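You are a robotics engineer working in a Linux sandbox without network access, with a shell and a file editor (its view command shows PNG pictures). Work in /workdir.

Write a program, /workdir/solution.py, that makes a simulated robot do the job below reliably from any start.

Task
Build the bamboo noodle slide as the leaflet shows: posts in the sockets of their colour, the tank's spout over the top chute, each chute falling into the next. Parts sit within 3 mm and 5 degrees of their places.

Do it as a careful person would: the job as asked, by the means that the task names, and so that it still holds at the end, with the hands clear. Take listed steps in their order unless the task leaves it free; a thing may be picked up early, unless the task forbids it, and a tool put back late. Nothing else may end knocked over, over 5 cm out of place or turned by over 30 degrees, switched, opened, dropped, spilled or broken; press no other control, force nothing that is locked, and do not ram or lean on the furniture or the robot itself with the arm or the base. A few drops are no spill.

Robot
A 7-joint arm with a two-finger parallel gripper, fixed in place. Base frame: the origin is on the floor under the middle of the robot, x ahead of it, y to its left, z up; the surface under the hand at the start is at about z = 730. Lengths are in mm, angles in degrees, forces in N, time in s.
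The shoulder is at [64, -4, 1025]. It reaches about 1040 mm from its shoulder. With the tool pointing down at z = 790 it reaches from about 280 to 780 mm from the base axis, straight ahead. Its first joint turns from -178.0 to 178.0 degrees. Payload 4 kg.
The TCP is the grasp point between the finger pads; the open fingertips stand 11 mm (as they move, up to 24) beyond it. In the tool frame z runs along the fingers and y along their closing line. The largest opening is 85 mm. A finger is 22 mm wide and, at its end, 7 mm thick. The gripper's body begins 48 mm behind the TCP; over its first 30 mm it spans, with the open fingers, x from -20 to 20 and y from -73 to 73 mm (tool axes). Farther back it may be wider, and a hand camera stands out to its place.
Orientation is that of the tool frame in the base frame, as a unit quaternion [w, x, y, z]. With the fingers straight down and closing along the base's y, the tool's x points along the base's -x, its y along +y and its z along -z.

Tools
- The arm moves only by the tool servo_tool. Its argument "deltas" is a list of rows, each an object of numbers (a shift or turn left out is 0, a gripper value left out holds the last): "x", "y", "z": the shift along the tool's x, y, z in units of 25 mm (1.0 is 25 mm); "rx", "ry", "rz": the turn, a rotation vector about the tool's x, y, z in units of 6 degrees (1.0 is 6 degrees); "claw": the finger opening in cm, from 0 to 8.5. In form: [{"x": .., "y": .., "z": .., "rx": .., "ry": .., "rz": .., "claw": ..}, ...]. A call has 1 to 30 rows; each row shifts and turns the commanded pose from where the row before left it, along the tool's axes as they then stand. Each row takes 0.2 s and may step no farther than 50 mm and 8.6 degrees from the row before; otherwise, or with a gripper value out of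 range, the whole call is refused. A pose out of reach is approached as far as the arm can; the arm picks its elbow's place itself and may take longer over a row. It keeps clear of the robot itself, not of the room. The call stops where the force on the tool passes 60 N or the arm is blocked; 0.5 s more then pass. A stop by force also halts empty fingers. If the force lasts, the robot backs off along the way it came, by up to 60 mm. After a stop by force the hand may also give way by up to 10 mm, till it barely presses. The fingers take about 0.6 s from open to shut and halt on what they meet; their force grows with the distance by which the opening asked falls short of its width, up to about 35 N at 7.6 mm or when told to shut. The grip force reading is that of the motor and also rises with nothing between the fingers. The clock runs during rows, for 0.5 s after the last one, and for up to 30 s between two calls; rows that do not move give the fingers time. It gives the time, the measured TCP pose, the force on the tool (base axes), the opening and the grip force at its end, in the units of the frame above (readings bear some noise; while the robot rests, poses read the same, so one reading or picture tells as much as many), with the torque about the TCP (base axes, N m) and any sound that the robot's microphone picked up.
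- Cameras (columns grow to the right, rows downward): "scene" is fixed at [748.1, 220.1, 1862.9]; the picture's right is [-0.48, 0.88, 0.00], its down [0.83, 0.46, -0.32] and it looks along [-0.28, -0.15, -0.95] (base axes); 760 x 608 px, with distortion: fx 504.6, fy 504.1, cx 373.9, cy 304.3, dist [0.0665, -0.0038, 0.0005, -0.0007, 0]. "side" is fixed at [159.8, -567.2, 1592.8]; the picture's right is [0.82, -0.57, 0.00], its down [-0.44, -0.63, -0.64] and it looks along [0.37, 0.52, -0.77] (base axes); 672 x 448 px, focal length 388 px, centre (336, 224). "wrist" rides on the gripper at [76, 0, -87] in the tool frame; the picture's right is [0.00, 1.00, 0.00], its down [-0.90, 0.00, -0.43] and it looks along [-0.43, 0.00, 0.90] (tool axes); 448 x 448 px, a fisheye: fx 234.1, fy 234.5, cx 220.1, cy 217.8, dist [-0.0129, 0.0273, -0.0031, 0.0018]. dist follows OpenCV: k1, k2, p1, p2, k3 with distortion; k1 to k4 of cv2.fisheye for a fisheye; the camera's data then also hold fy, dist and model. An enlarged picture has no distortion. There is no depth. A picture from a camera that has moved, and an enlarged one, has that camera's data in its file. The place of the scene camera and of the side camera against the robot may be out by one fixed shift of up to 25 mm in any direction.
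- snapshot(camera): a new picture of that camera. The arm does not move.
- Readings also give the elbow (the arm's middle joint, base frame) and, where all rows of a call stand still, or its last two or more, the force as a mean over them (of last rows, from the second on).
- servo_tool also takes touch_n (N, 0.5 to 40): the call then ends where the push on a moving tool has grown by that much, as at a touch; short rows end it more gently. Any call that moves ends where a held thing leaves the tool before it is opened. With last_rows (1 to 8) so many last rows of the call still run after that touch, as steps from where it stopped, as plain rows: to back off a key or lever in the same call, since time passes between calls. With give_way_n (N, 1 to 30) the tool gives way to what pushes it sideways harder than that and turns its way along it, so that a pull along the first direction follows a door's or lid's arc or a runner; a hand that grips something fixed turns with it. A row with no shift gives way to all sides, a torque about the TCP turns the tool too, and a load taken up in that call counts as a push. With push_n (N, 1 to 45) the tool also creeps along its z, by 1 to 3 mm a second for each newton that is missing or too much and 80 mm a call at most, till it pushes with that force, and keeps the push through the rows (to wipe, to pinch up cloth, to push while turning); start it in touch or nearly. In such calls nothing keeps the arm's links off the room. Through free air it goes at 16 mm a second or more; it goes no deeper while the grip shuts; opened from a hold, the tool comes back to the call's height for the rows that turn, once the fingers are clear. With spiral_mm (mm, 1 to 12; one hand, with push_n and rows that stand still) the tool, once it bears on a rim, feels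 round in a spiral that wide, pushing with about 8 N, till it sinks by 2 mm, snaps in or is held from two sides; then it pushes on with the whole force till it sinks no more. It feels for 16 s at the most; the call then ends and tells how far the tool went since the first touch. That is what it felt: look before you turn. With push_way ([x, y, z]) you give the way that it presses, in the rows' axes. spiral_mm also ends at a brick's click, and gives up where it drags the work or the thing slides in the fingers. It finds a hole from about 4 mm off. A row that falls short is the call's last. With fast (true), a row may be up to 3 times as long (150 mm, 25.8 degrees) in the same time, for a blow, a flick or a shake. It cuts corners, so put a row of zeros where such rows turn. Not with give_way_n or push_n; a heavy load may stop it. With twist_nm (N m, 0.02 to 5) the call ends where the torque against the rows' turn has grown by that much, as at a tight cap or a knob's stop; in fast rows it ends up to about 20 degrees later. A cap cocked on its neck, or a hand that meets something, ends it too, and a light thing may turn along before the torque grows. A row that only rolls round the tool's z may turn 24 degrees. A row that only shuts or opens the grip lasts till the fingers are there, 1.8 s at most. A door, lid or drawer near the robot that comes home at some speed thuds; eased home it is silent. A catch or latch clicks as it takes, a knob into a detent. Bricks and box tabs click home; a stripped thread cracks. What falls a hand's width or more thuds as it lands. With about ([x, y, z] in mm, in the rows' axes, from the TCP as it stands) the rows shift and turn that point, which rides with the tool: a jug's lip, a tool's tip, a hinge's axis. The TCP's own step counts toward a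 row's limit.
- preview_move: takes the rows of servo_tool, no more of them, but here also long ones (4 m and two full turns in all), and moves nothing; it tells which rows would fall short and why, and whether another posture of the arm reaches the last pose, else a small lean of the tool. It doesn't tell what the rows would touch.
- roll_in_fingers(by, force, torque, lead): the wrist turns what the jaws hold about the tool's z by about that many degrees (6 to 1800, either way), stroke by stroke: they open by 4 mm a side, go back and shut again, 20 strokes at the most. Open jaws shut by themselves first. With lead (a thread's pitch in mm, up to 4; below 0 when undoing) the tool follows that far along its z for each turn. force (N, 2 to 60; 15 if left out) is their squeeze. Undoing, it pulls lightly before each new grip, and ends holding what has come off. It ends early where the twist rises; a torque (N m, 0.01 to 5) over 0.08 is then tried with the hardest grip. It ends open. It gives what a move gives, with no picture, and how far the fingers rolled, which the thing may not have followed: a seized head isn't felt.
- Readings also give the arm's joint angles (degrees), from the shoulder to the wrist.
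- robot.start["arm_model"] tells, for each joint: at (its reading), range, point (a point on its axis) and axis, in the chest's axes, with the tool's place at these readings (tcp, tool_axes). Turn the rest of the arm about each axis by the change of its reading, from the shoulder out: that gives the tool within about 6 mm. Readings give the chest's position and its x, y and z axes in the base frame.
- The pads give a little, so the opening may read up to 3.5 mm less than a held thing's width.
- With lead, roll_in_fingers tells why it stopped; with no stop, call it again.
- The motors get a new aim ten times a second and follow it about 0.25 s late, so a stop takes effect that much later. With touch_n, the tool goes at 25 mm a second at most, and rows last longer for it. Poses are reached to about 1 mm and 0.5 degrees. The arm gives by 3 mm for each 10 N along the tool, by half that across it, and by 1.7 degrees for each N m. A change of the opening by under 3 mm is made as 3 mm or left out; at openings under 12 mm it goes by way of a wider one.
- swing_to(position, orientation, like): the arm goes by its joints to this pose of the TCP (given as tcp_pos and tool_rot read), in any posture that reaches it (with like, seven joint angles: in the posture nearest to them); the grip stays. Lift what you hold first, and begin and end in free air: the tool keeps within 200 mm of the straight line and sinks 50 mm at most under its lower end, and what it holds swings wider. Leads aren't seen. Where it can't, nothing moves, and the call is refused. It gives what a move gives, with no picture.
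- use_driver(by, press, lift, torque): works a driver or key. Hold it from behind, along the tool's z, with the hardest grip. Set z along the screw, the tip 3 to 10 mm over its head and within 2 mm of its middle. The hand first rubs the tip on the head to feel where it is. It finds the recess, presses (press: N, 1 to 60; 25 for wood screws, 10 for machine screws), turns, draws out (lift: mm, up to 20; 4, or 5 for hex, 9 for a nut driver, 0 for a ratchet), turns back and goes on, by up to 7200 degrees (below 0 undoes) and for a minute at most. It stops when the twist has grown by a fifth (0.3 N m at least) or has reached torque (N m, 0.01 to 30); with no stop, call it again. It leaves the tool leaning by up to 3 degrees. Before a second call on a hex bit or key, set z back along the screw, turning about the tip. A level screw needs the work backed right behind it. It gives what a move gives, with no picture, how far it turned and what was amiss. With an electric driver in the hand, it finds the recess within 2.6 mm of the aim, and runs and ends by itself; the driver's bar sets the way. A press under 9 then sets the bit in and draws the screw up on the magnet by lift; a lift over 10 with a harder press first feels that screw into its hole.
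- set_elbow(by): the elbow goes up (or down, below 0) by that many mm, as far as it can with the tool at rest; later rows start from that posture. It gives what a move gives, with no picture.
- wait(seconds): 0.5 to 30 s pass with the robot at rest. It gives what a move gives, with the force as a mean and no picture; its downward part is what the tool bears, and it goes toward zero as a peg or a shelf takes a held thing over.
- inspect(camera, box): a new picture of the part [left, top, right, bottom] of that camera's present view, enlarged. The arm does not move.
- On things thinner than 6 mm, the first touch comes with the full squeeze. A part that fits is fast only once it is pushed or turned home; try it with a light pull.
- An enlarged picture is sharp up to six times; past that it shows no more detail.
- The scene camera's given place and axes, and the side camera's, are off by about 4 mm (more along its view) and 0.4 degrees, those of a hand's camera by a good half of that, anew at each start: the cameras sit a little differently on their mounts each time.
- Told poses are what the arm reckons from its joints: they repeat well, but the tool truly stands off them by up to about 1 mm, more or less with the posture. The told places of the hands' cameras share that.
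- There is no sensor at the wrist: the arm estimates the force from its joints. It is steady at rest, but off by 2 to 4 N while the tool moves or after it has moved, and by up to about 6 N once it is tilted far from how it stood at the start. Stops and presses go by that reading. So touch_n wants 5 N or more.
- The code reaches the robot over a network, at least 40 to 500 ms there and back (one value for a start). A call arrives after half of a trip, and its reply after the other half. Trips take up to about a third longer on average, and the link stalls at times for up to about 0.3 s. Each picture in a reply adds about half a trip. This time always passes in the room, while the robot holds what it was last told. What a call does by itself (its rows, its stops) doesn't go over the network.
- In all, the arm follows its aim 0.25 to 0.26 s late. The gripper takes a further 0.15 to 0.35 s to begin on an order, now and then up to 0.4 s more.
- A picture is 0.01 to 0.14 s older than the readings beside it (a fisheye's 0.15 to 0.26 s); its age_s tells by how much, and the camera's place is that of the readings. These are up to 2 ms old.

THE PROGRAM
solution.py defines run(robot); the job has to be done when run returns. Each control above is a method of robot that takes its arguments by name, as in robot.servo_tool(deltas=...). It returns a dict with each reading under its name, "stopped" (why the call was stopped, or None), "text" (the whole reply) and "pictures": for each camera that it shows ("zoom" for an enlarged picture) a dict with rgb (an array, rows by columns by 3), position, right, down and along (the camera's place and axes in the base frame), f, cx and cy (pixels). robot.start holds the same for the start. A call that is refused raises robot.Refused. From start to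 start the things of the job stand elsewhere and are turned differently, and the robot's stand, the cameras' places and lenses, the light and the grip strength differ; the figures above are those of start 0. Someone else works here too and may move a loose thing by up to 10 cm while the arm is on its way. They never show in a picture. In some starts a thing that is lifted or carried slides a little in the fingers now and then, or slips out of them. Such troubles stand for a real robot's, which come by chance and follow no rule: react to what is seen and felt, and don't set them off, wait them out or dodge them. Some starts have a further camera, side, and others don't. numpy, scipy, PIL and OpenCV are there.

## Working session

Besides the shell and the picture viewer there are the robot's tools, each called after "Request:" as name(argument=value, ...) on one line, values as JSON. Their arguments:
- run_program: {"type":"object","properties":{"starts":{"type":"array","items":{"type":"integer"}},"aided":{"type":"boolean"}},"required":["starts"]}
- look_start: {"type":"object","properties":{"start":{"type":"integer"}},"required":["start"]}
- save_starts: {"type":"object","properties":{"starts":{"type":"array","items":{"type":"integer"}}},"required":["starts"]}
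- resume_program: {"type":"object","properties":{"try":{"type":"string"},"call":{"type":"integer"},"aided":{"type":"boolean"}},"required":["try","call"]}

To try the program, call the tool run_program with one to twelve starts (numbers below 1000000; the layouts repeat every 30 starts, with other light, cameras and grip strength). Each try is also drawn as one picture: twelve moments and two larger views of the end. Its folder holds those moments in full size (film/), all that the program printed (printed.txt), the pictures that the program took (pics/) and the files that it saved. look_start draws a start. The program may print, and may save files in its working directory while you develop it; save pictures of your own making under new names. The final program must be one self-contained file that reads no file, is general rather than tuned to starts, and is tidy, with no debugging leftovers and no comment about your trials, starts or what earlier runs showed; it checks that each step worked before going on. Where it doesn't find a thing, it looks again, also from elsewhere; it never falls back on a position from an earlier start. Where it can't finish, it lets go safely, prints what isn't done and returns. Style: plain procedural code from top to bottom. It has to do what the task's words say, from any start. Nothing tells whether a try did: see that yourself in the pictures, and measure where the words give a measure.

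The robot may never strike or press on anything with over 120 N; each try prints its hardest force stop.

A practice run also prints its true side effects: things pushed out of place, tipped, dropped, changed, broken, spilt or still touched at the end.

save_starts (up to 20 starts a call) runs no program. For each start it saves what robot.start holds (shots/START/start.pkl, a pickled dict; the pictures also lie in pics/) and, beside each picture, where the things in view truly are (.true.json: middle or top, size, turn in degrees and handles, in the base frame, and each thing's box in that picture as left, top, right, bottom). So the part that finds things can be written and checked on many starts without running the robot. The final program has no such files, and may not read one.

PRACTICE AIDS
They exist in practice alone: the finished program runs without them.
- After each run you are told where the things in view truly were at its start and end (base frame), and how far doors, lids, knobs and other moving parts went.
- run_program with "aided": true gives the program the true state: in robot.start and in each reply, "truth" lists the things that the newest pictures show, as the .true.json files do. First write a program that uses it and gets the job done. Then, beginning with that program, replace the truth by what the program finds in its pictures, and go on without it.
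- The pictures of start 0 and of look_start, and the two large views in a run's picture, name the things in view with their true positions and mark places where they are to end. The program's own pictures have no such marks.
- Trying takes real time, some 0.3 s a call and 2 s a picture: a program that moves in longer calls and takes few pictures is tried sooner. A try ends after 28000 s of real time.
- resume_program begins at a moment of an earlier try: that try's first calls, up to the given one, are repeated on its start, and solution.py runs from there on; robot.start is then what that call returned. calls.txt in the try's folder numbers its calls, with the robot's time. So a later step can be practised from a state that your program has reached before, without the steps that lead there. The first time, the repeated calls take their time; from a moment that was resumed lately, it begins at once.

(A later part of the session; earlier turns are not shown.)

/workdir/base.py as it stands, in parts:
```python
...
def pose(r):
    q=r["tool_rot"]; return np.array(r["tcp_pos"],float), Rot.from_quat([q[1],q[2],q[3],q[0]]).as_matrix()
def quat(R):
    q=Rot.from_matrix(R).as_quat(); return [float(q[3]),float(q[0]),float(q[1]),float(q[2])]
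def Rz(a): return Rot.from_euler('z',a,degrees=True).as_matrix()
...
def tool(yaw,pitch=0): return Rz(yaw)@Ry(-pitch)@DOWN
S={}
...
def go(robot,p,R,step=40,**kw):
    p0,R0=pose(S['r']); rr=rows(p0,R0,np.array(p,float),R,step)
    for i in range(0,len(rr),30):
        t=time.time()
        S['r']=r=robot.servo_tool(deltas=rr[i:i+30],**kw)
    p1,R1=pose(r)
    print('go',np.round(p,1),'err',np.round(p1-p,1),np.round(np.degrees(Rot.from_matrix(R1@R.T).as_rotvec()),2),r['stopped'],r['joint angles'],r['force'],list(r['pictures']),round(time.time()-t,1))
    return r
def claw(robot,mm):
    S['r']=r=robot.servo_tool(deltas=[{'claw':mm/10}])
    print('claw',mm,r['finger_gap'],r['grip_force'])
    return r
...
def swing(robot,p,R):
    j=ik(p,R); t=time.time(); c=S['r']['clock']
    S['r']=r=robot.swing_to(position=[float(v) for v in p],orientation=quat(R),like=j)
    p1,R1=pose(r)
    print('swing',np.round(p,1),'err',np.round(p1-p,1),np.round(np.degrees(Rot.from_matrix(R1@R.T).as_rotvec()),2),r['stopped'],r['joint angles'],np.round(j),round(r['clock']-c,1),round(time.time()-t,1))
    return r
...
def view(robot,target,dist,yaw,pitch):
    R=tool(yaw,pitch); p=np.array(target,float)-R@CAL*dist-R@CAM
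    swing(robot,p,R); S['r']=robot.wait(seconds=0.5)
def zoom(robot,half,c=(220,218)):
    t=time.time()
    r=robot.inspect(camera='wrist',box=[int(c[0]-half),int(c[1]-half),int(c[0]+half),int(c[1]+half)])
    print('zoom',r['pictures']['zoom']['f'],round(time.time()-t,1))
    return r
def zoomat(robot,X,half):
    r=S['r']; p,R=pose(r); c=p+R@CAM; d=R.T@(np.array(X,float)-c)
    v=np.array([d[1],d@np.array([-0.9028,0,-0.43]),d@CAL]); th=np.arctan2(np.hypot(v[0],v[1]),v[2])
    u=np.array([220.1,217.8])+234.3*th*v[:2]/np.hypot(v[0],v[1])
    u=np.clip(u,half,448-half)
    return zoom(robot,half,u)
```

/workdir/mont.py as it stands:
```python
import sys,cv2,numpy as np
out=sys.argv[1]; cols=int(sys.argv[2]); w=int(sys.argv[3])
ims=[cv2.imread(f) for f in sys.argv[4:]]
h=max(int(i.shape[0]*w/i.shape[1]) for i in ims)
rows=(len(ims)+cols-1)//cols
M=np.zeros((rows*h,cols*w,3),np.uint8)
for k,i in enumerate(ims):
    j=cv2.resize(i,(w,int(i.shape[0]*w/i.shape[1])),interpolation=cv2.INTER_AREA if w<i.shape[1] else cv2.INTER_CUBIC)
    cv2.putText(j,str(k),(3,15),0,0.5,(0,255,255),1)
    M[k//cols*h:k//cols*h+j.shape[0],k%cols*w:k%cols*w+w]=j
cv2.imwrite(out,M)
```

Request:
run_program(starts=[0])

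```text
start 0: the program crashed; ended at 74 s after 38 calls; force stops 0; side effects: somen tank is still touched; picture: runs/007_start0/film.png
truly, at the start (base frame, mm): noodle slide board middle [432.0, 54.0, 752.0], turned -92.0 degrees; short bamboo post middle [310.0, 262.0, 758.0], turned 85.0 degrees; short bamboo post middle [444.0, 610.0, 758.0], turned 174.0 degrees; medium bamboo post middle [462.0, 343.0, 784.0], turned -69.0 degrees; medium bamboo post middle [558.0, 532.0, 784.0], turned -162.0 degrees; long bamboo post middle [390.0, 323.0, 808.0], turned -7.0 degrees; long bamboo post middle [620.0, 525.0, 808.0], turned 1.0 degrees; tank bamboo post middle [373.0, 422.0, 836.0], turned -95.0 degrees; bamboo chute middle [766.0, 374.0, 758.0], turned -45.0 degrees; bamboo chute middle [592.0, 389.0, 758.0], turned 90.0 degrees; bamboo chute middle [711.0, 214.0, 758.0], turned -9.0 degrees; bamboo water tank middle [321.0, -398.0, 760.0], turned -93.0 degrees; tank lid middle [343.0, -295.0, 744.0], turned 170.0 degrees; catch tub middle [368.0, -185.0, 751.0], turned -90.0 degrees; bamboo sieve middle [490.0, -199.0, 746.0], turned -94.0 degrees; dipping cup middle [492.0, -313.0, 754.0], turned 36.0 degrees
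truly, at the end (base frame, mm): noodle slide board middle [432.0, 54.0, 752.0], turned -92.0 degrees; short bamboo post middle [310.0, 262.0, 758.0], turned 85.0 degrees; short bamboo post middle [444.0, 610.0, 758.0], turned 174.0 degrees; medium bamboo post middle [462.0, 343.0, 784.0], turned -69.0 degrees; medium bamboo post middle [558.0, 532.0, 784.0], turned -162.0 degrees; long bamboo post middle [390.0, 323.0, 808.0], turned -7.0 degrees; long bamboo post middle [620.0, 525.0, 808.0], turned 1.0 degrees; tank bamboo post middle [373.0, 422.0, 836.0], turned -95.0 degrees; bamboo chute middle [766.0, 374.0, 758.0], turned -45.0 degrees; bamboo chute middle [586.0, 390.0, 758.0], turned 89.0 degrees; bamboo chute middle [711.0, 214.0, 758.0], turned -9.0 degrees; bamboo water tank middle [337.0, -314.0, 1201.0], turned 51.0 degrees; tank lid middle [343.0, -295.0, 744.0], turned 170.0 degrees; catch tub middle [368.0, -185.0, 751.0], turned -90.0 degrees; bamboo sieve middle [490.0, -199.0, 746.0], turned -94.0 degrees; dipping cup middle [492.0, -313.0, 754.0], turned 36.0 degrees
9 1000] err [-0.7  0.3 -0.1] [-0.32 -0.16 -0.16] None [35.8, 56.1, -2.4, 24.9, 2.3, 99.2, 53.0] [0.3, -0.5, -1.2] [] 3.0
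zoom 488.9 1.0
SHOW [336.0, -316.0, 1223.3] [0.404, 0.864, -0.271, -0.128] 45.5
refused it found no way there; nothing moved
swing [ 592  389 1000] err [-0.3  0.4 -0.9] [-0.16  0.16 -0.16] None [35.9, 56.3, -1.3, 24.5, 1.2, 99.5, 53.5] [36. 56.  0. 25. -0. 99. 54.] 4.5 6.2
go [592 389 808] err [ 0.7 -0.1  1. ] [-0.   -0.16  0.  ] None [35.3, 60.5, -2.2, 50.7, 2.2, 68.7, 52.8] [0.7, 0.2, -1.5] [] 2.4
go [592 389 769] err [-0.3  0.6 -0.1] [-0.08 -0.08  0.  ] None [35.3, 63.3, -2.3, 52.4, 2.4, 64.3, 52.6] [0.1, 0.4, -1.0] [] 1.5
claw 65 65.5 0.0
go [ 592  389 1000] err [-0.7  0.2  0.2] [ 0.32 -0.   -0.08] None [35.7, 55.5, -1.4, 26.0, 0.9, 98.3, 53.6] [1.2, 0.1, -2.0] [] 1.7
swing [ 321 -381 1000] err [ 0.  -0.4 -0.1] [-0.08 -0.08  0.16] None [-55.5, 23.0, 0.4, 86.1, -0.2, 70.9, 146.2] [-56.  23.   0.  86.  -0.  71. 146.] 5.3 4.0
claw 75 75.5 0.2
go [ 321 -381  812] err [-1.   0.5  0.1] [ 0.24  0.08 -0.16] None [-56.2, 37.5, -0.5, 101.6, 0.4, 41.2, 145.3] [1.2, -0.4, 0.2] [] 1.2
go [ 321 -381  772] err [ 0.3 -0.2 -0.1] [-0.08 -0.08 -0.16] None [-56.2, 41.8, -0.7, 103.0, 0.8, 35.0, 145.0] [0.7, -0.8, 0.1] [] 1.5
claw 0 54.0 34.7
zoom 488.9 0.9
go [ 321 -381 1000] err [ 0.9  1.  -0.3] [-0.24  0.41  0.16] None [-55.7, 23.1, -0.6, 86.0, 0.7, 71.0, 145.1] [1.1, -0.7, 0.5] [] 2.8
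zoom 488.9 0.9
SHOW [335.8, -316.2, 1224.0] [0.405, 0.863, -0.272, -0.128] 54.0
refused it found no way there; nothing moved
SHOW [335.7, -315.7, 1223.3] [-0.376, -0.418, 0.804, -0.195] 54.0
Traceback (most recent call last):
  File "solution.py", line 93, in run
    swing(robot,X+[1000],R); go(robot,X+[z+40],R); go(robot,X+[z+1],R,step=10); claw(robot,op); S['r']=robot.wait(seconds=1)
    ~~~~~^^^^^^^^^^^^^^^^^^
  File "solution.py", line 48, in swing
    S['r']=r=robot.swing_to(position=[float(v) for v in p],orientation=quat(R),like=j)
             ~~~~~~~~~~~~~~^^^^^^^^^^^^^^^^^^^^^^^^^^^^^^^^^^^^^^^^^^^^^^^^^^^^^^^^^^^
Refused: it found no way there; nothing moved
```

```bash
cd /workdir/runs/007_start0; head -12 printed.txt; python3 ../../mont.py ../../pics/m1.png 3 640 $(ls pics/*zoom.png) ../006_start0/pics/*zoom.png
```

```text
swing [ 400  100 1100] err [-0.4 -0.2  0. ] [ 0.23 -0.    0.  ] None [20.8, 5.5, 5.4, 90.8, -0.7, 83.7, -15.4] [ 16.   6.   0.  90.  -0.  84. -16.] 8.3 5.2
swing [ 500    0 1100] err [-0.1 -0.4 -0.5] [0.23 0.23 0.  ] None [-0.1, 17.6, 0.4, 75.5, -0.3, 87.1, 0.5] [ 0. 17.  0. 76. -0. 87. -0.] 1.6 1.7
swing [ 592  389 1000] err [ 0.1  0.2 -0.1] [-0.24  0.08  0.16] None [35.4, 56.4, -3.5, 24.3, 3.0, 99.5, 53.2] [36. 56.  0. 25. -0. 99. 54.] 3.6 2.5
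claw 65 65.2 0.0
go [592 389 808] err [-0.3  1.3  0.3] [ 0.24 -0.08 -0.08] None [35.5, 60.5, -1.7, 50.9, 1.5, 68.4, 53.0] [-0.3, 0.3, -1.9] [] 1.3
go [592 389 768] err [ 0.6 -0.6 -0.1] [ 0.24 -0.08 -0.08] None [35.2, 63.2, -1.8, 52.7, 1.7, 63.9, 53.1] [0.2, 1.5, 0.8] [] 1.0
claw 0 45.5 34.9
zoom 488.9 0.9
go [ 592  389 1000] err [-0.7  0.3 -0.1] [-0.32 -0.16 -0.16] None [35.8, 56.1, -2.4, 24.9, 2.3, 99.2, 53.0] [0.3, -0.5, -1.2] [] 3.0
zoom 488.9 1.0
SHOW [336.0, -316.0, 1223.3] [0.404, 0.864, -0.271, -0.128] 45.5
refused it found no way there; nothing moved
```

View /workdir/pics/m1.png

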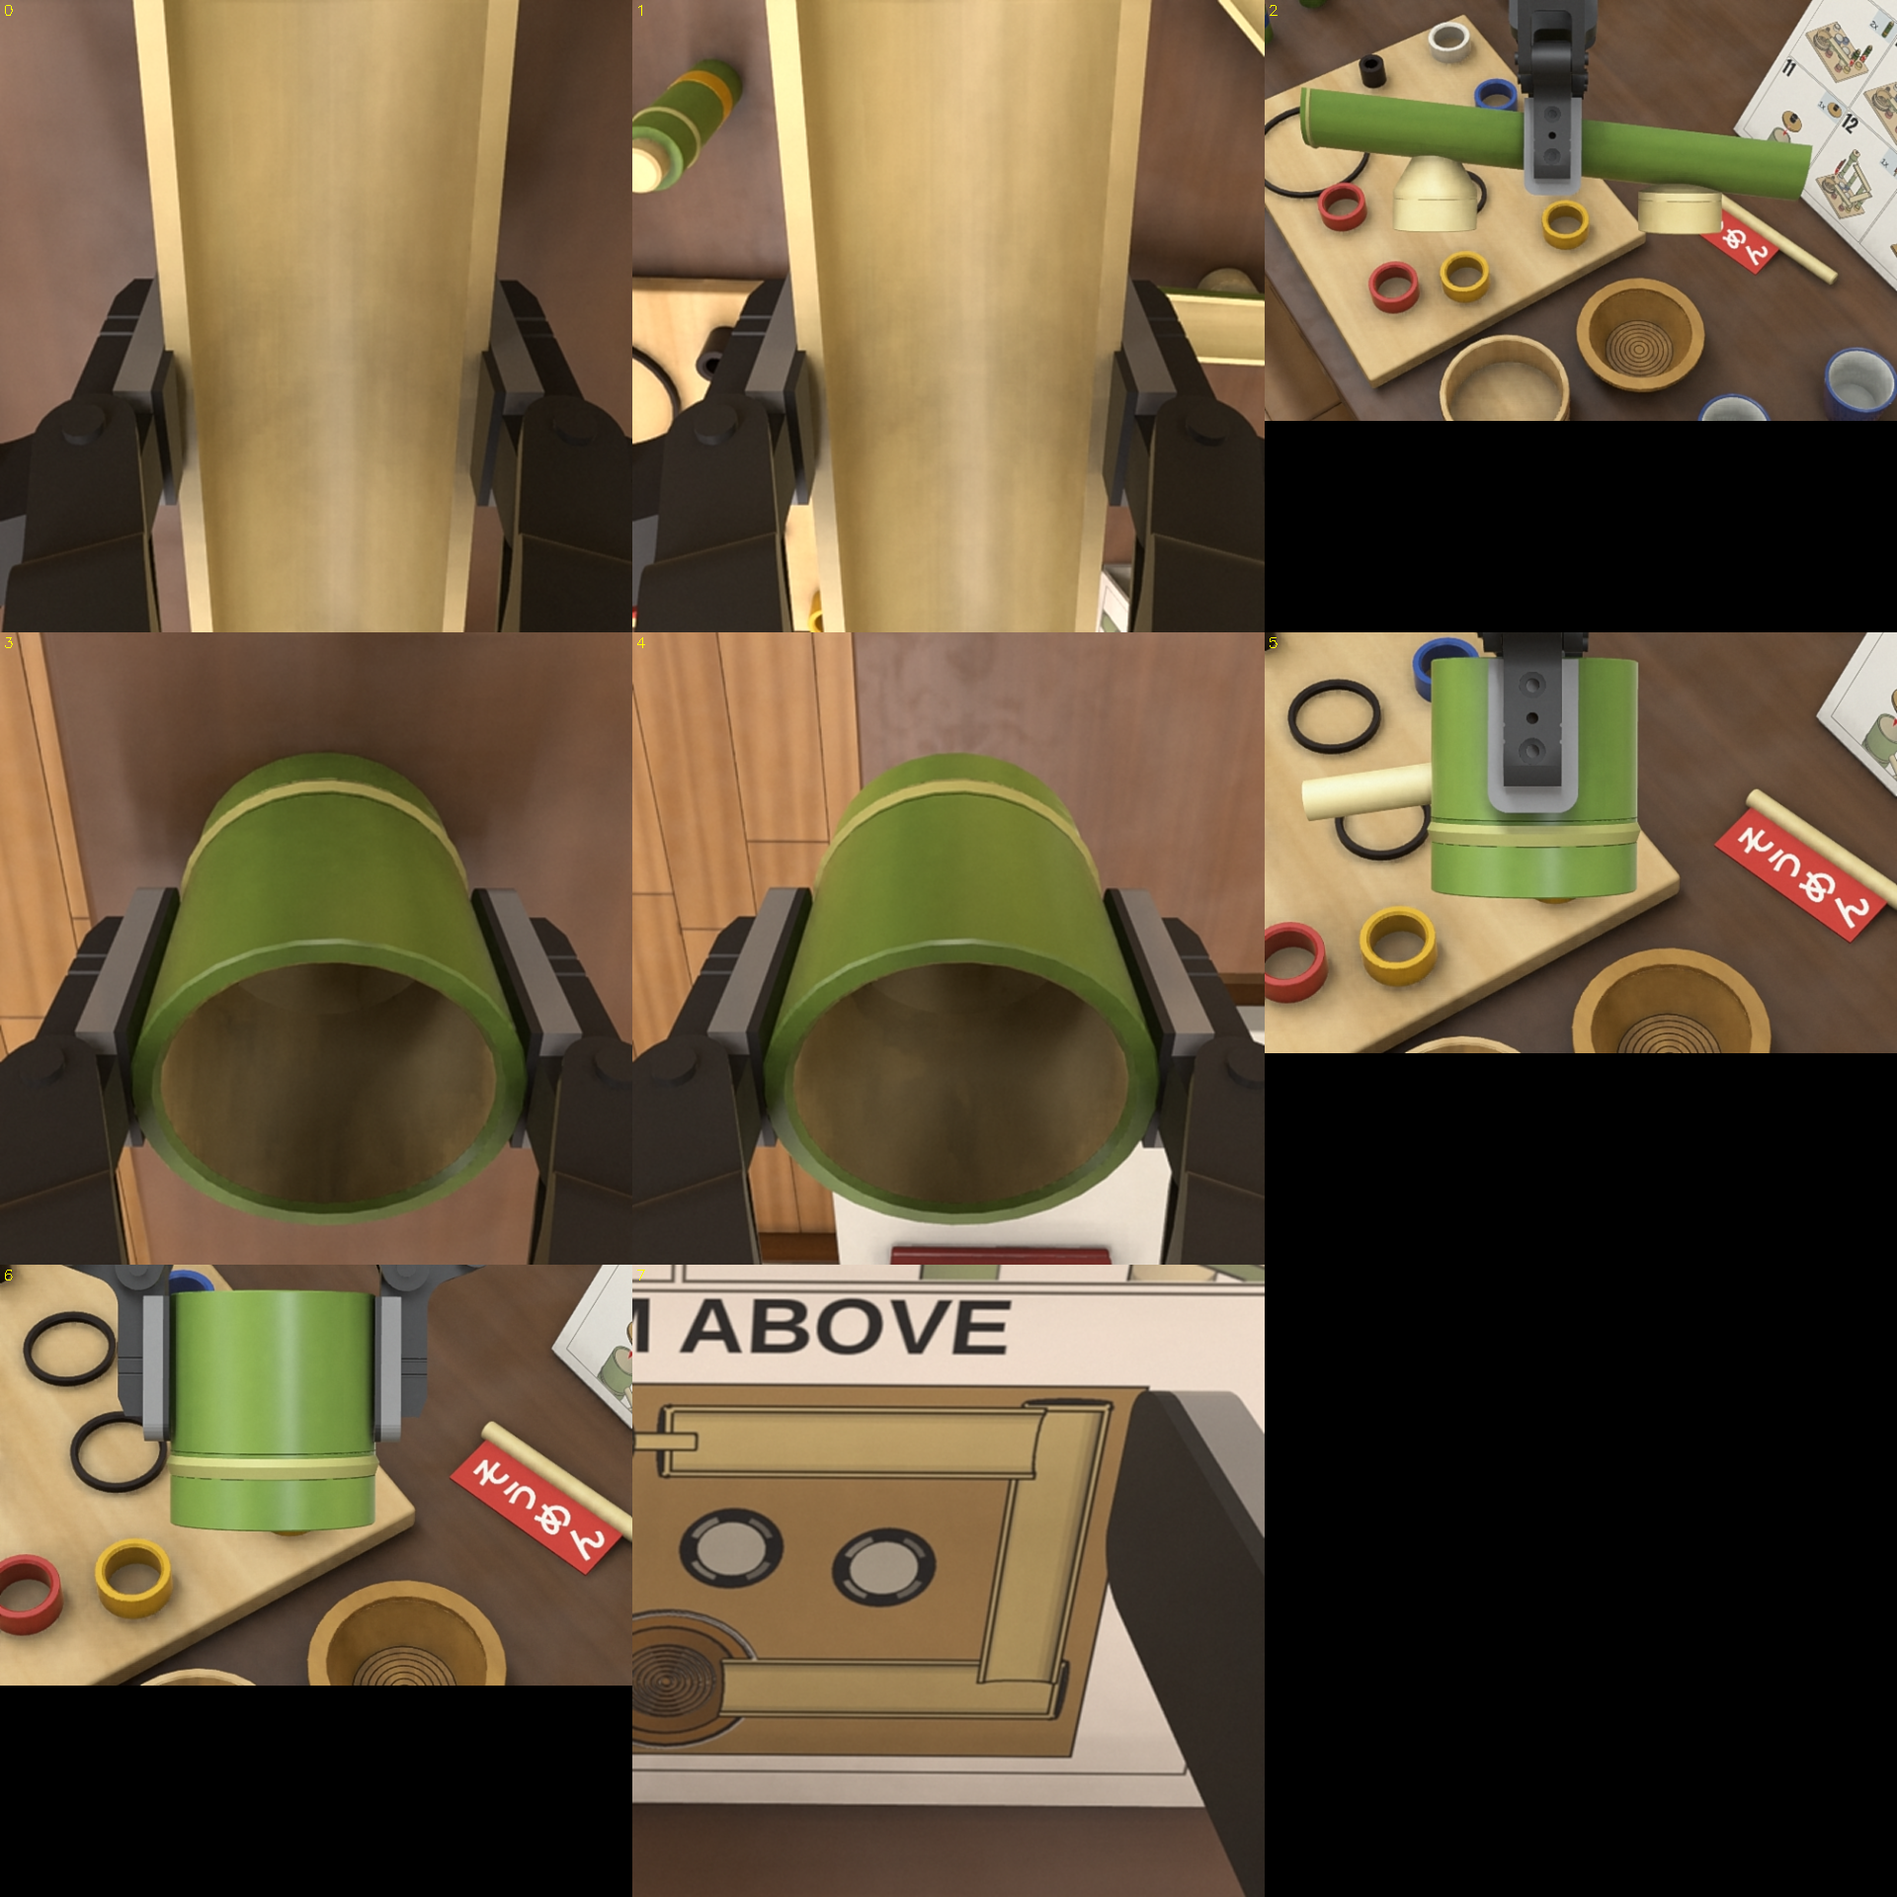

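```bash
cd /workdir; cat base.py > solution.py; cat >> solution.py <<'E'
def shot(robot,hw,off):
    S['r']=robot.wait(seconds=1); P,R=pose(S['r']); print('SHOW',S['r']['tcp_pos'],S['r']['tool_rot'],S['r']['finger_gap'])
    c=robot.start['pictures']['scene']
    d=P+R[:,2]*off-c['position']
    u=np.array([d@c['right'],d@c['down']])/(d@c['along'])*c['f']+[c['cx'],c['cy']]
    robot.inspect(camera='scene',box=[int(u[0]-hw*1.25),int(u[1]-hw),int(u[0]+hw*1.25),int(u[1]+hw)])
def run(robot):
    S['r']=robot.start
    swing(robot,[400,100,1100],tool(180))
    for name,X,yaw,z,op,hw in (('chute',[592,389],270,768,65,110),('tank',[321,-381],180,772,75,60),('lid',[343,-295],180,763,40,52),('cup',[492,-313],180,760,80,55),('sieve',[490,-199+46],180,752,40,100),('tub',[368,-185+48],180,765,30,100)):
        R=tool(yaw)
        if name=='tank': R=tool(90)
        go(robot,X+[1000],R); claw(robot,op)
        go(robot,X+[z+40],R); go(robot,X+[z],R,step=10); claw(robot,0); S['r']=robot.wait(seconds=1)
        zoom(robot,110,(220,260))
        go(robot,X+[1000],R); zoom(robot,110,(220,260))
        go(robot,[500,100,1100],tool(190))
        go(robot,[680,150,1350],tool(190,-70)@Rz(90)); shot(robot,hw,20)
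        go(robot,[700,170,1450],tool(190,-150)@Rz(0)); shot(robot,hw*1.2,20)
        go(robot,[680,150,1350],tool(190,-70))
        go(robot,[500,100,1100],tool(190))
        go(robot,X+[1000],R); zoom(robot,110,(220,260)); go(robot,X+[z+40],R); go(robot,X+[z+1],R,step=10); claw(robot,op); S['r']=robot.wait(seconds=1)
        go(robot,X+[1000],R)
E
```

```text
(no output)
```

Request:
run_program(starts=[0])

```text
start 0: the program ran to its end; ended at 269 s after 151 calls; force stops 0; side effects: none; picture: runs/008_start0/film.png
truly, at the start (base frame, mm): noodle slide board middle [432.0, 54.0, 752.0], turned -92.0 degrees; short bamboo post middle [310.0, 262.0, 758.0], turned 85.0 degrees; short bamboo post middle [444.0, 610.0, 758.0], turned 174.0 degrees; medium bamboo post middle [462.0, 343.0, 784.0], turned -69.0 degrees; medium bamboo post middle [558.0, 532.0, 784.0], turned -162.0 degrees; long bamboo post middle [390.0, 323.0, 808.0], turned -7.0 degrees; long bamboo post middle [620.0, 525.0, 808.0], turned 1.0 degrees; tank bamboo post middle [373.0, 422.0, 836.0], turned -95.0 degrees; bamboo chute middle [766.0, 374.0, 758.0], turned -45.0 degrees; bamboo chute middle [592.0, 389.0, 758.0], turned 90.0 degrees; bamboo chute middle [711.0, 214.0, 758.0], turned -9.0 degrees; bamboo water tank middle [321.0, -398.0, 760.0], turned -93.0 degrees; tank lid middle [343.0, -295.0, 744.0], turned 170.0 degrees; catch tub middle [368.0, -185.0, 751.0], turned -90.0 degrees; bamboo sieve middle [490.0, -199.0, 746.0], turned -94.0 degrees; dipping cup middle [492.0, -313.0, 754.0], turned 36.0 degrees
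truly, at the end (base frame, mm): noodle slide board middle [432.0, 54.0, 752.0], turned -92.0 degrees; short bamboo post middle [310.0, 262.0, 758.0], turned 85.0 degrees; short bamboo post middle [444.0, 610.0, 758.0], turned 174.0 degrees; medium bamboo post middle [462.0, 343.0, 784.0], turned -69.0 degrees; medium bamboo post middle [558.0, 532.0, 784.0], turned -162.0 degrees; long bamboo post middle [390.0, 323.0, 808.0], turned -7.0 degrees; long bamboo post middle [620.0, 525.0, 808.0], turned 1.0 degrees; tank bamboo post middle [373.0, 422.0, 836.0], turned -95.0 degrees; bamboo chute middle [766.0, 374.0, 758.0], turned -45.0 degrees; bamboo chute middle [593.0, 388.0, 758.0], turned 90.0 degrees; bamboo chute middle [711.0, 214.0, 758.0], turned -9.0 degrees; bamboo water tank middle [320.0, -399.0, 760.0], turned -93.0 degrees; tank lid middle [343.0, -298.0, 744.0], turned 171.0 degrees; catch tub middle [370.0, -186.0, 751.0], turned -89.0 degrees; bamboo sieve middle [490.0, -200.0, 746.0], turned -95.0 degrees; dipping cup middle [492.0, -315.0, 754.0], turned 36.0 degrees
6, 88.6, 88.6, 134.4, -90.0, -117.8] [1.4, 1.2, 0.0] [] 4.0
zoom 371.4 1.0
go [ 490 -153  792] err [0.1 0.  0.9] [-0.11  0.    0.11] None [21.7, 61.9, 74.5, 105.0, 114.9, -69.4, -105.1] [1.4, 0.9, 1.4] [] 3.2
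go [ 490 -153  753] err [ 3.  -1.9 12.5] [-2.86 -0.57 -0.11] None [22.8, 64.7, 72.7, 106.5, 111.3, -64.7, -104.6] [1.3, 4.0, 25.3] [] 2.3
claw 40 40.5 0.7
go [ 490 -153 1000] err [-1.  -0.4 -2.7] [-0.   -0.11 -0.23] None [26.1, 45.7, 88.8, 89.3, 134.2, -89.5, -117.6] [0.8, 1.1, -1.7] [] 1.7
go [ 368 -137 1000] err [ 0.4 -0.8  0.3] [ 0.11 -0.    0.46] None [39.8, 36.7, 102.4, 109.3, 143.8, -81.9, -108.1] [1.6, -0.1, -0.3] [] 1.7
claw 30 30.5 0.1
go [ 368 -137  805] err [-0.6  0.  -0.2] [0.23 0.23 0.  ] None [24.3, 51.4, 76.8, 127.1, 117.3, -58.9, -89.7] [0.7, 0.0, 0.5] [] 1.2
go [ 368 -137  765] err [-0.1  0.3  0.2] [0.11 0.11 0.  ] None [21.4, 56.0, 71.2, 128.6, 109.1, -56.2, -84.4] [0.8, 0.2, 0.5] [] 1.0
claw 0 5.5 34.3
zoom 371.4 1.0
go [ 368 -137 1000] err [ 0.4 -0.4  0.3] [ 0.23 -0.   -0.23] None [39.9, 36.7, 102.4, 109.3, 143.8, -81.9, -108.7] [1.7, 0.3, -1.8] [] 2.9
zoom 371.4 0.9
go [ 500  100 1100] err [-0.2  0.  -0.9] [-0.35  0.08 -0.02] None [57.2, 42.9, 97.0, 75.0, 135.7, -105.5, -142.5] [0.7, 0.9, -1.1] [] 3.1
go [ 680  150 1350] err [ -93.3  -25.2 -130.5] [-32.85  22.9   40.64] None [49.6, 47.6, 122.4, 77.0, 91.7, -115.2, -175.4] [1.1, 0.2, -2.8] [] 4.6
SHOW [586.6, 124.8, 1219.2] [-0.237, 0.922, -0.232, 0.199] 5.5
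go [ 700  170 1450] err [-0.5 -0.6 -0.4] [ 0.3 -0.2 -0.1] None [29.2, 107.5, 163.8, 89.0, -32.7, -11.6, -128.0] [1.5, 2.6, -2.3] [] 7.7
SHOW [699.9, 169.2, 1450.1] [-0.084, 0.256, 0.021, 0.963] 5.5
go [ 680  150 1350] err [-1.1  0.4  0. ] [0.08 0.04 0.28] None [52.7, 61.6, 144.2, 84.3, 62.6, -95.6, -140.8] [0.7, 0.2, -4.7] [] 4.8
go [ 500  100 1100] err [ 0.4  0.8 -0.6] [-0.01  0.11 -0.02] None [56.8, 44.3, 98.9, 74.9, 133.9, -107.0, -141.2] [1.1, 0.5, 0.0] [] 6.0
go [ 368 -137 1000] err [-1.2 -0.2  0.8] [-0.23 -0.11 -0.34] None [41.0, 35.6, 102.3, 109.7, 144.8, -80.7, -109.9] [2.2, -0.7, -0.6] [] 3.6
zoom 371.4 1.0
go [ 368 -137  805] err [-0.6  0.8  0.2] [-0.   -0.11 -0.11] None [24.0, 49.4, 74.7, 127.4, 118.2, -56.3, -91.0] [0.4, 0.6, -1.0] [] 3.4
go [ 368 -137  766] err [ 0.6  0.  -0.7] [0. 0. 0.] None [20.5, 54.2, 68.9, 128.5, 110.0, -53.7, -85.5] [1.2, -0.4, -0.3] [] 2.4
claw 30 30.0 0.1
go [ 368 -137 1000] err [ 0.3 -0.8  0.2] [0.   0.11 0.34] None [40.7, 34.5, 100.6, 109.3, 145.7, -79.9, -110.7] [1.6, 1.3, -0.8] [] 1.6
```

```bash
cd /workdir/runs/008_start0; grep -E "claw 0|SHOW" printed.txt; L=($(ls pics/*zoom.png)); python3 ../../mont.py ../../pics/m1.png 4 500 ${L[2]} ${L[3]} ${L[7]} ${L[8]} ${L[12]} ${L[13]} ${L[17]} ${L[18]} ${L[22]} ${L[23]} ${L[27]} ${L[28]};  python3 ../../mont.py ../../pics/m2.png 6 300 ${L[10]} ${L[11]} ${L[14]} ${L[15]} ${L[16]} ${L[19]} ${L[20]} ${L[21]} ${L[24]} ${L[25]} ${L[26]} ${L[29]}
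```

```text
claw 0 45.5 34.6
SHOW [680.1, 151.1, 1349.4] [-0.439, 0.629, -0.524, 0.37] 45.5
SHOW [700.2, 170.0, 1450.4] [-0.083, 0.259, 0.02, 0.962] 45.5
claw 0 54.0 34.5
SHOW [586.1, 122.5, 1220.6] [-0.238, 0.922, -0.233, 0.199] 54.0
SHOW [699.9, 169.0, 1450.2] [-0.085, 0.257, 0.022, 0.962] 54.0
claw 0 17.2 34.6
SHOW [586.3, 122.7, 1220.3] [-0.239, 0.92, -0.236, 0.2] 17.2
SHOW [699.1, 170.4, 1450.6] [-0.085, 0.255, 0.023, 0.963] 17.2
claw 0 53.2 31.8
SHOW [584.9, 124.8, 1219.6] [-0.238, 0.922, -0.232, 0.199] 53.2
SHOW [699.9, 169.0, 1450.6] [-0.086, 0.257, 0.021, 0.962] 53.2
claw 0 23.5 34.8
SHOW [587.0, 122.8, 1218.8] [-0.238, 0.92, -0.236, 0.203] 11.2
SHOW [700.6, 169.9, 1450.5] [-0.086, 0.258, 0.022, 0.962] 11.2
claw 0 5.5 34.3
SHOW [586.6, 124.8, 1219.2] [-0.237, 0.922, -0.232, 0.199] 5.5
SHOW [699.9, 169.2, 1450.1] [-0.084, 0.256, 0.021, 0.963] 5.5
```

View /workdir/pics/m1.png

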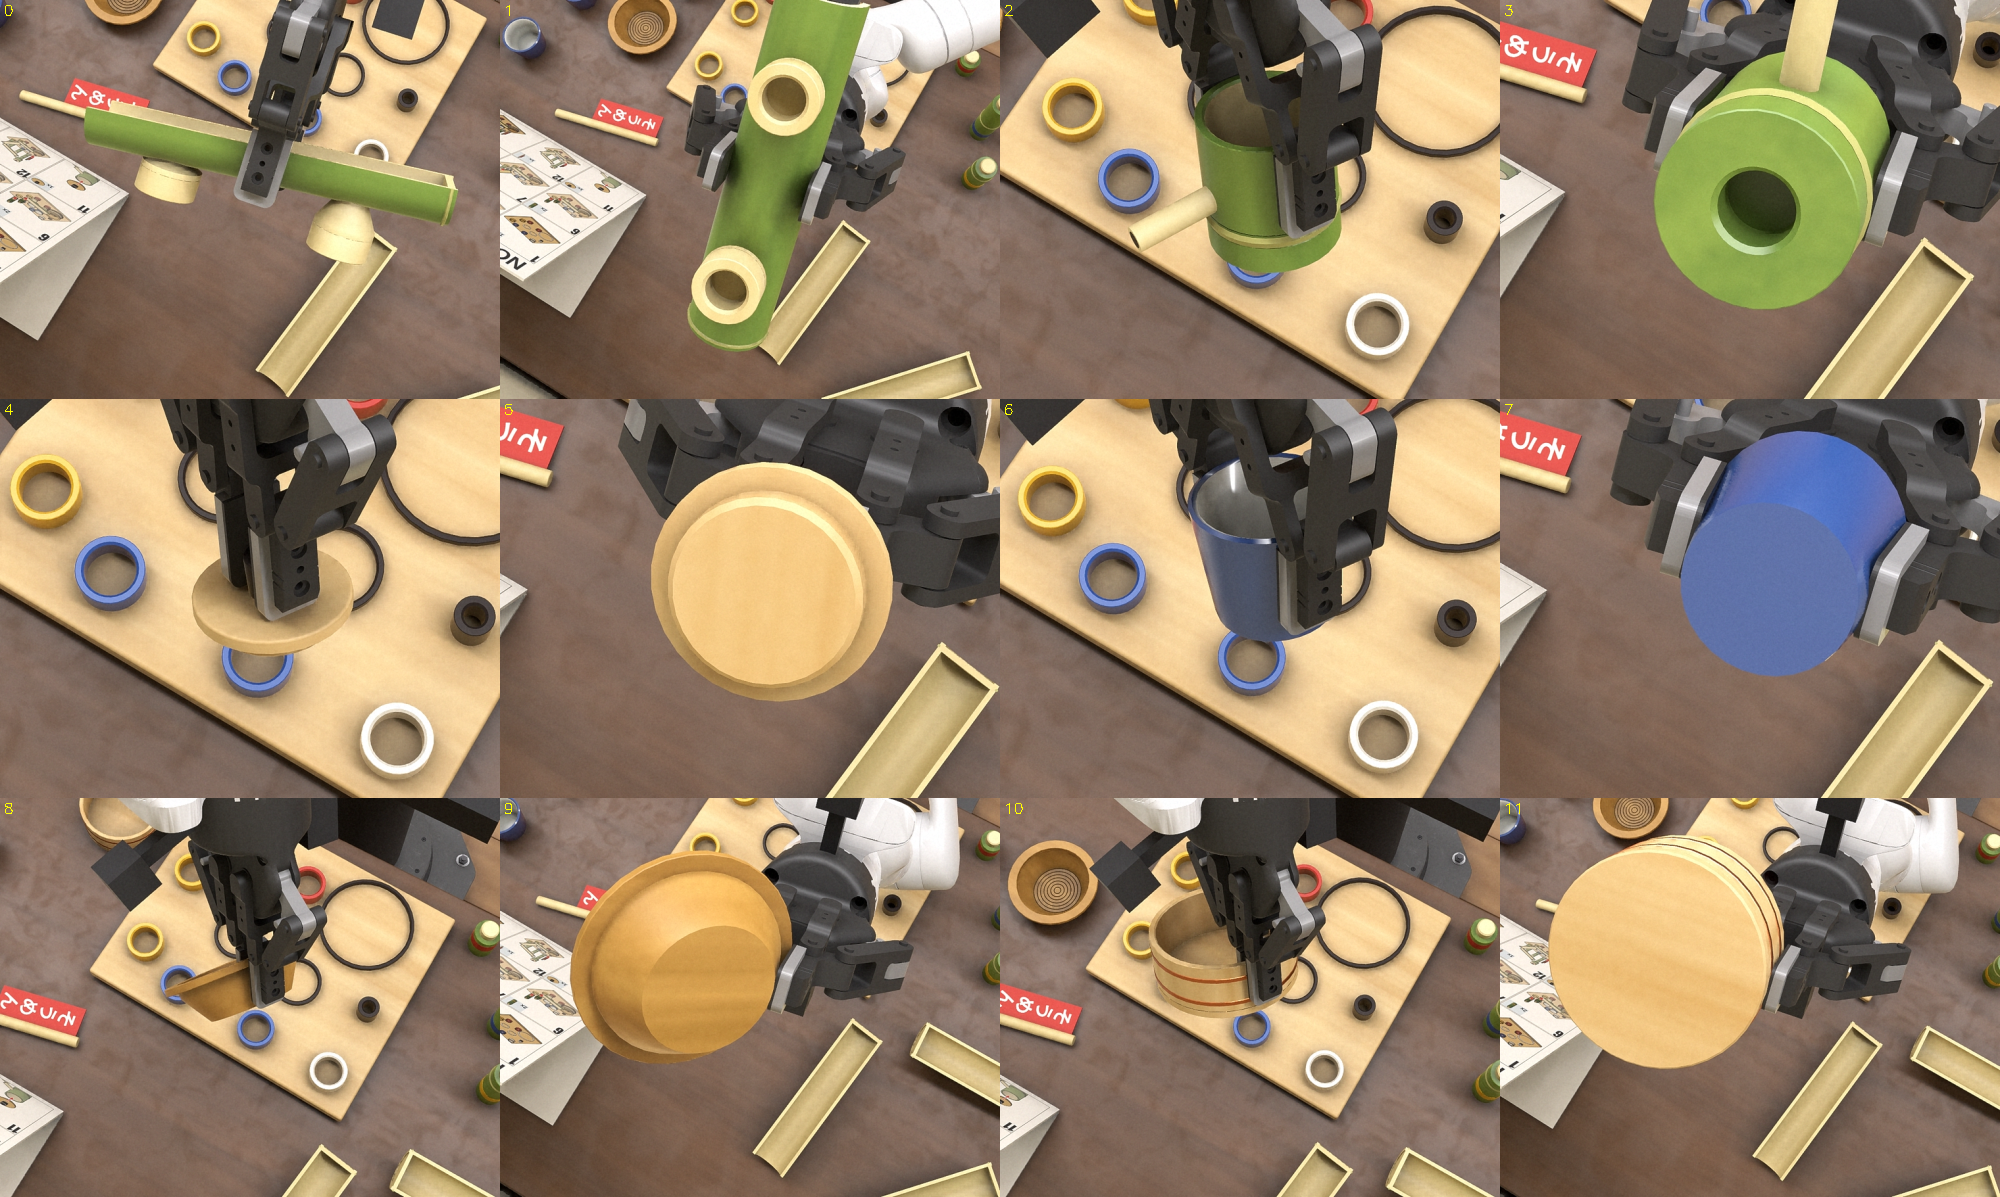

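View /workdir/pics/m2.png

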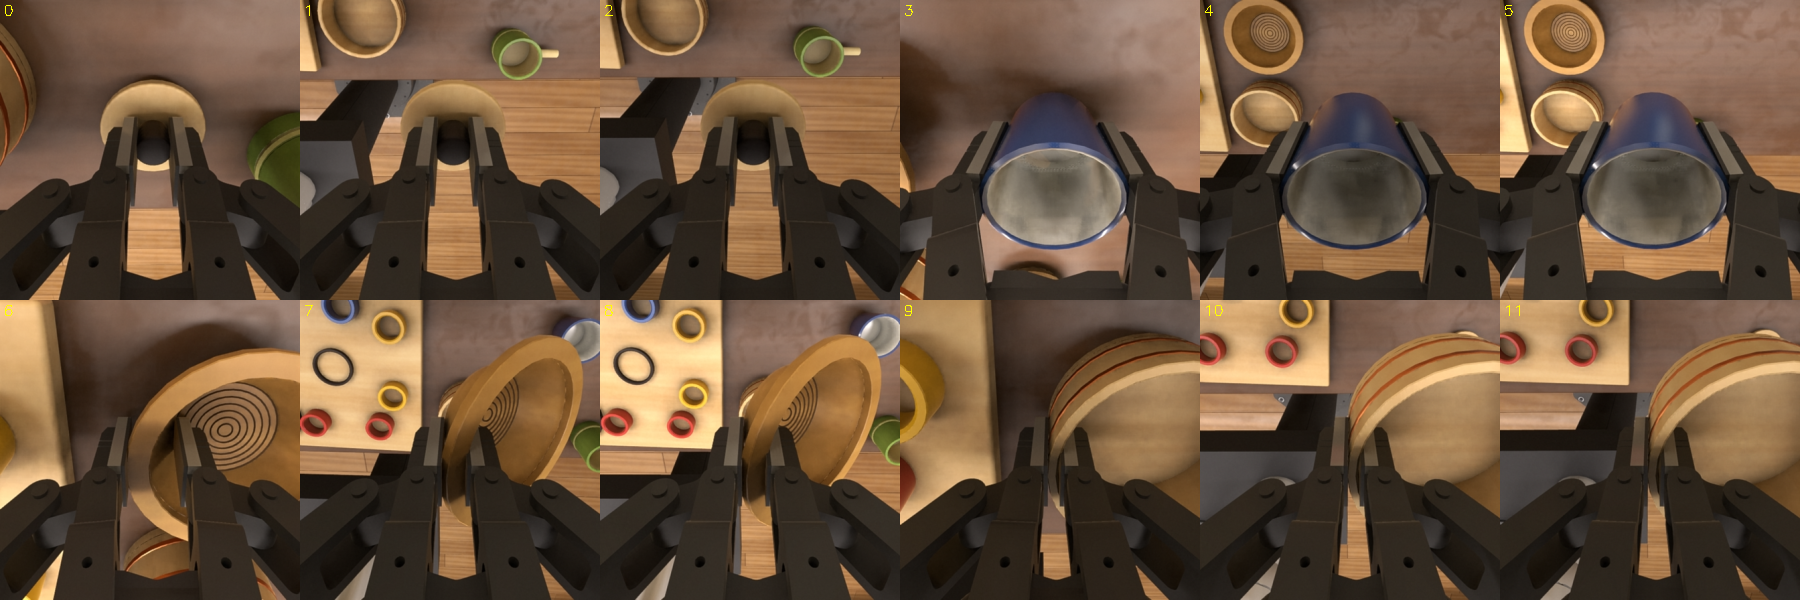

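```bash
cd /workdir; cat base.py > solution.py; cat >> solution.py <<'E'
def run(robot):
    S['r']=robot.start
    swing(robot,[450,50,1050],tool(180))
    c=robot.start['pictures']['side']
    def side(hw=70):
        S['r']=robot.wait(seconds=1); P,R=pose(S['r']); print('SIDE',S['r']['tcp_pos'],S['r']['tool_rot'],S['r']['finger_gap'],S['r']['joint angles'])
        d=P-R[:,2]*110-c['position']
        u=np.array([d@c['right'],d@c['down']])/(d@c['along'])*c['f']+[c['cx'],c['cy']]
        robot.inspect(camera='side',box=[int(u[0]-hw*1.5),int(u[1]-hw),int(u[0]+hw*1.5),int(u[1]+hw)])
    B=np.array([432,54,750])
    for yaw,pitch in ((180,-25),(90,0),(270,0),(180,10)):
        view(robot,B,330,yaw,pitch)
        for d in ((-65,-80),(-65,80),(65,-80),(65,80)): zoomat(robot,B+[d[0],d[1],0],70)
    for X,yaw,pitch in (([640,-160,735],180,-25),([640,-160,735],90,0),([592,389,770],180,-25),([592,389,770],270,0)):
        view(robot,X,300,yaw,pitch); zoomat(robot,X,85)
    swing(robot,[450,300,1100],tool(200,0))
    for yaw,pitch,dist in ((200,-25,400),(200,20,350),(100,20,400)):
        view(robot,[400,350,810],dist,yaw,pitch)
        for X,h in (([310,262,758],38),([462,343,784],42),([390,323,808],55),([373,422,836],70)): zoomat(robot,X,h)
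    swing(robot,[450,0,1100],tool(180,0))
    for yaw,pitch,dist in ((150,-25,330),(180,25,330)):
        view(robot,[400,-280,760],dist,yaw,pitch)
        for X,h in (([321,-398,760],42),([343,-295,744],38),([368,-185,751],48),([490,-199,746],48),([492,-313,754],38)): zoomat(robot,X,h)
    z=c['down'];x=c['right'];R=np.c_[x,np.cross(z,x),z]
    P=c['position']+c['along']*600+z*110
    S['r']=robot.swing_to(position=[float(v) for v in P],orientation=quat(R)); side(110)
    go(robot,P,R@Rz(-90)); side(110); claw(robot,40); side(110); claw(robot,10); side(110)
E
```

```text
(no output)
```

Request:
run_program(starts=[0])

```text
start 0: the program crashed; ended at 66 s after 45 calls; force stops 0; side effects: none; picture: runs/009_start0/film.png
truly, at the start (base frame, mm): noodle slide board middle [432.0, 54.0, 752.0], turned -92.0 degrees; short bamboo post middle [310.0, 262.0, 758.0], turned 85.0 degrees; short bamboo post middle [444.0, 610.0, 758.0], turned 174.0 degrees; medium bamboo post middle [462.0, 343.0, 784.0], turned -69.0 degrees; medium bamboo post middle [558.0, 532.0, 784.0], turned -162.0 degrees; long bamboo post middle [390.0, 323.0, 808.0], turned -7.0 degrees; long bamboo post middle [620.0, 525.0, 808.0], turned 1.0 degrees; tank bamboo post middle [373.0, 422.0, 836.0], turned -95.0 degrees; bamboo chute middle [766.0, 374.0, 758.0], turned -45.0 degrees; bamboo chute middle [592.0, 389.0, 758.0], turned 90.0 degrees; bamboo chute middle [711.0, 214.0, 758.0], turned -9.0 degrees; bamboo water tank middle [321.0, -398.0, 760.0], turned -93.0 degrees; tank lid middle [343.0, -295.0, 744.0], turned 170.0 degrees; catch tub middle [368.0, -185.0, 751.0], turned -90.0 degrees; bamboo sieve middle [490.0, -199.0, 746.0], turned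 -94.0 degrees; dipping cup middle [492.0, -313.0, 754.0], turned 36.0 degrees
truly, at the end (base frame, mm): noodle slide board middle [432.0, 54.0, 752.0], turned -92.0 degrees; short bamboo post middle [310.0, 262.0, 758.0], turned 85.0 degrees; short bamboo post middle [444.0, 610.0, 758.0], turned 174.0 degrees; medium bamboo post middle [462.0, 343.0, 784.0], turned -69.0 degrees; medium bamboo post middle [558.0, 532.0, 784.0], turned -162.0 degrees; long bamboo post middle [390.0, 323.0, 808.0], turned -7.0 degrees; long bamboo post middle [620.0, 525.0, 808.0], turned 1.0 degrees; tank bamboo post middle [373.0, 422.0, 836.0], turned -95.0 degrees; bamboo chute middle [766.0, 374.0, 758.0], turned -45.0 degrees; bamboo chute middle [592.0, 389.0, 758.0], turned 90.0 degrees; bamboo chute middle [711.0, 214.0, 758.0], turned -9.0 degrees; bamboo water tank middle [321.0, -398.0, 760.0], turned -93.0 degrees; tank lid middle [343.0, -295.0, 744.0], turned 170.0 degrees; catch tub middle [368.0, -185.0, 751.0], turned -90.0 degrees; bamboo sieve middle [490.0, -199.0, 746.0], turned -94.0 degrees; dipping cup middle [492.0, -313.0, 754.0], turned 36.0 degrees
.7 0.8
zoom 613.6 0.7
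zoom 639.3 0.7
swing [432.  119.9 960.9] err [ 0.1 -0.5  0.2] [-0.16  0.   -0.32] None [16.3, 16.5, -1.8, 103.6, 0.8, 60.0, 71.2] [ 18.  16.   0. 104.  -0.  60.  72.] 9.2 7.5
zoom 640.2 0.9
zoom 614.5 0.7
zoom 640.8 0.9
zoom 614.5 0.6
swing [533.5  54.  946.3] err [0.4 0.2 0.6] [ 0.13 -0.24  0.22] None [6.1, 34.5, 0.7, 77.8, -1.5, 77.5, -4.8] [ 6. 35.  0. 78. -1. 78. -6.] 5.1 3.0
zoom 641.7 0.9
zoom 639.7 0.8
zoom 613.6 0.7
zoom 613.6 0.7
swing [ 610.3 -160.   924. ] err [-0.  -0.5  0.6] [ 0.14  0.04 -0.09] None [-22.1, 28.3, -1.4, 99.0, -16.5, 30.4, 33.6] [-21.  28.   0.  99. -17.  30.  34.] 3.6 2.8
zoom 560.6 1.2
swing [ 640.  -213.   918.8] err [ 0.   0.3 -0.4] [-0.24 -0.08  0.16] None [-19.3, 47.9, 2.0, 56.6, -1.4, 75.3, -68.8] [-20.  48.   0.  56.  -0.  76. -70.] 6.0 3.6
zoom 560.6 0.8
swing [562.3 389.  959. ] err [-0.1  0.6  0.1] [ 0.14  0.04 -0.09] None [45.6, 36.4, -1.0, 76.9, 23.8, 51.3, -58.8] [ 46.  36.   0.  77.  23.  51. -58.] 3.8 3.2
zoom 560.6 1.4
swing [592.  442.  953.8] err [ 0.  -0.3 -0.1] [ 0.08 -0.24  0.  ] None [39.2, 65.6, -4.1, 12.8, 3.9, 101.5, 49.9] [ 40.  66.   0.  11.  -0. 103.  50.] 6.4 4.5
zoom 560.2 0.9
swing [ 450  300 1100] err [0.  0.3 0.7] [ 0.15 -0.21 -0.08] None [38.0, 24.8, 1.1, 64.6, -0.5, 90.4, -17.1] [ 38.  25.   0.  64.  -0.  91. -18.] 4.3 4.2
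swing [ 372.9  340.1 1099. ] err [-0.3  0.1  0.3] [-0.19  0.11 -0.1 ] None [55.6, 6.0, -1.7, 95.5, 17.5, 59.5, -43.7] [ 57.   6.   0.  96.  17.  59. -44.] 2.4 2.8
zoom 1247.0 0.7
zoom 1186.7 0.7
zoom 907.7 0.8
zoom 661.1 0.8
Traceback (most recent call last):
  File "solution.py", line 84, in run
    view(robot,[400,350,810],dist,yaw,pitch)
    ~~~~^^^^^^^^^^^^^^^^^^^^^^^^^^^^^^^^^^^^
  File "solution.py", line 55, in view
    swing(robot,p,R); S['r']=robot.wait(seconds=0.5)
    ~~~~~^^^^^^^^^^^
  File "solution.py", line 48, in swing
    S['r']=r=robot.swing_to(position=[float(v) for v in p],orientation=quat(R),like=j)
             ~~~~~~~~~~~~~~^^^^^^^^^^^^^^^^^^^^^^^^^^^^^^^^^^^^^^^^^^^^^^^^^^^^^^^^^^^
Refused: it found no way there; nothing moved
```

```bash
cd /workdir; python3 - <<'E'
s=open('solution.py').read()
a=s.index("    B=np.array([432"); b=s.index("    swing(robot,[450,300,1100],tool(200,0))")
s=s[:a]+s[b:]
s=s.replace("((200,-25,400),(200,20,350),(100,20,400))","((200,10,330),(130,10,350))").replace("(150,-25,330),(180,25,330)","(150,-25,330),(160,15,300)")
open('solution.py','w').write(s)
E
```

```text
(no output)
```

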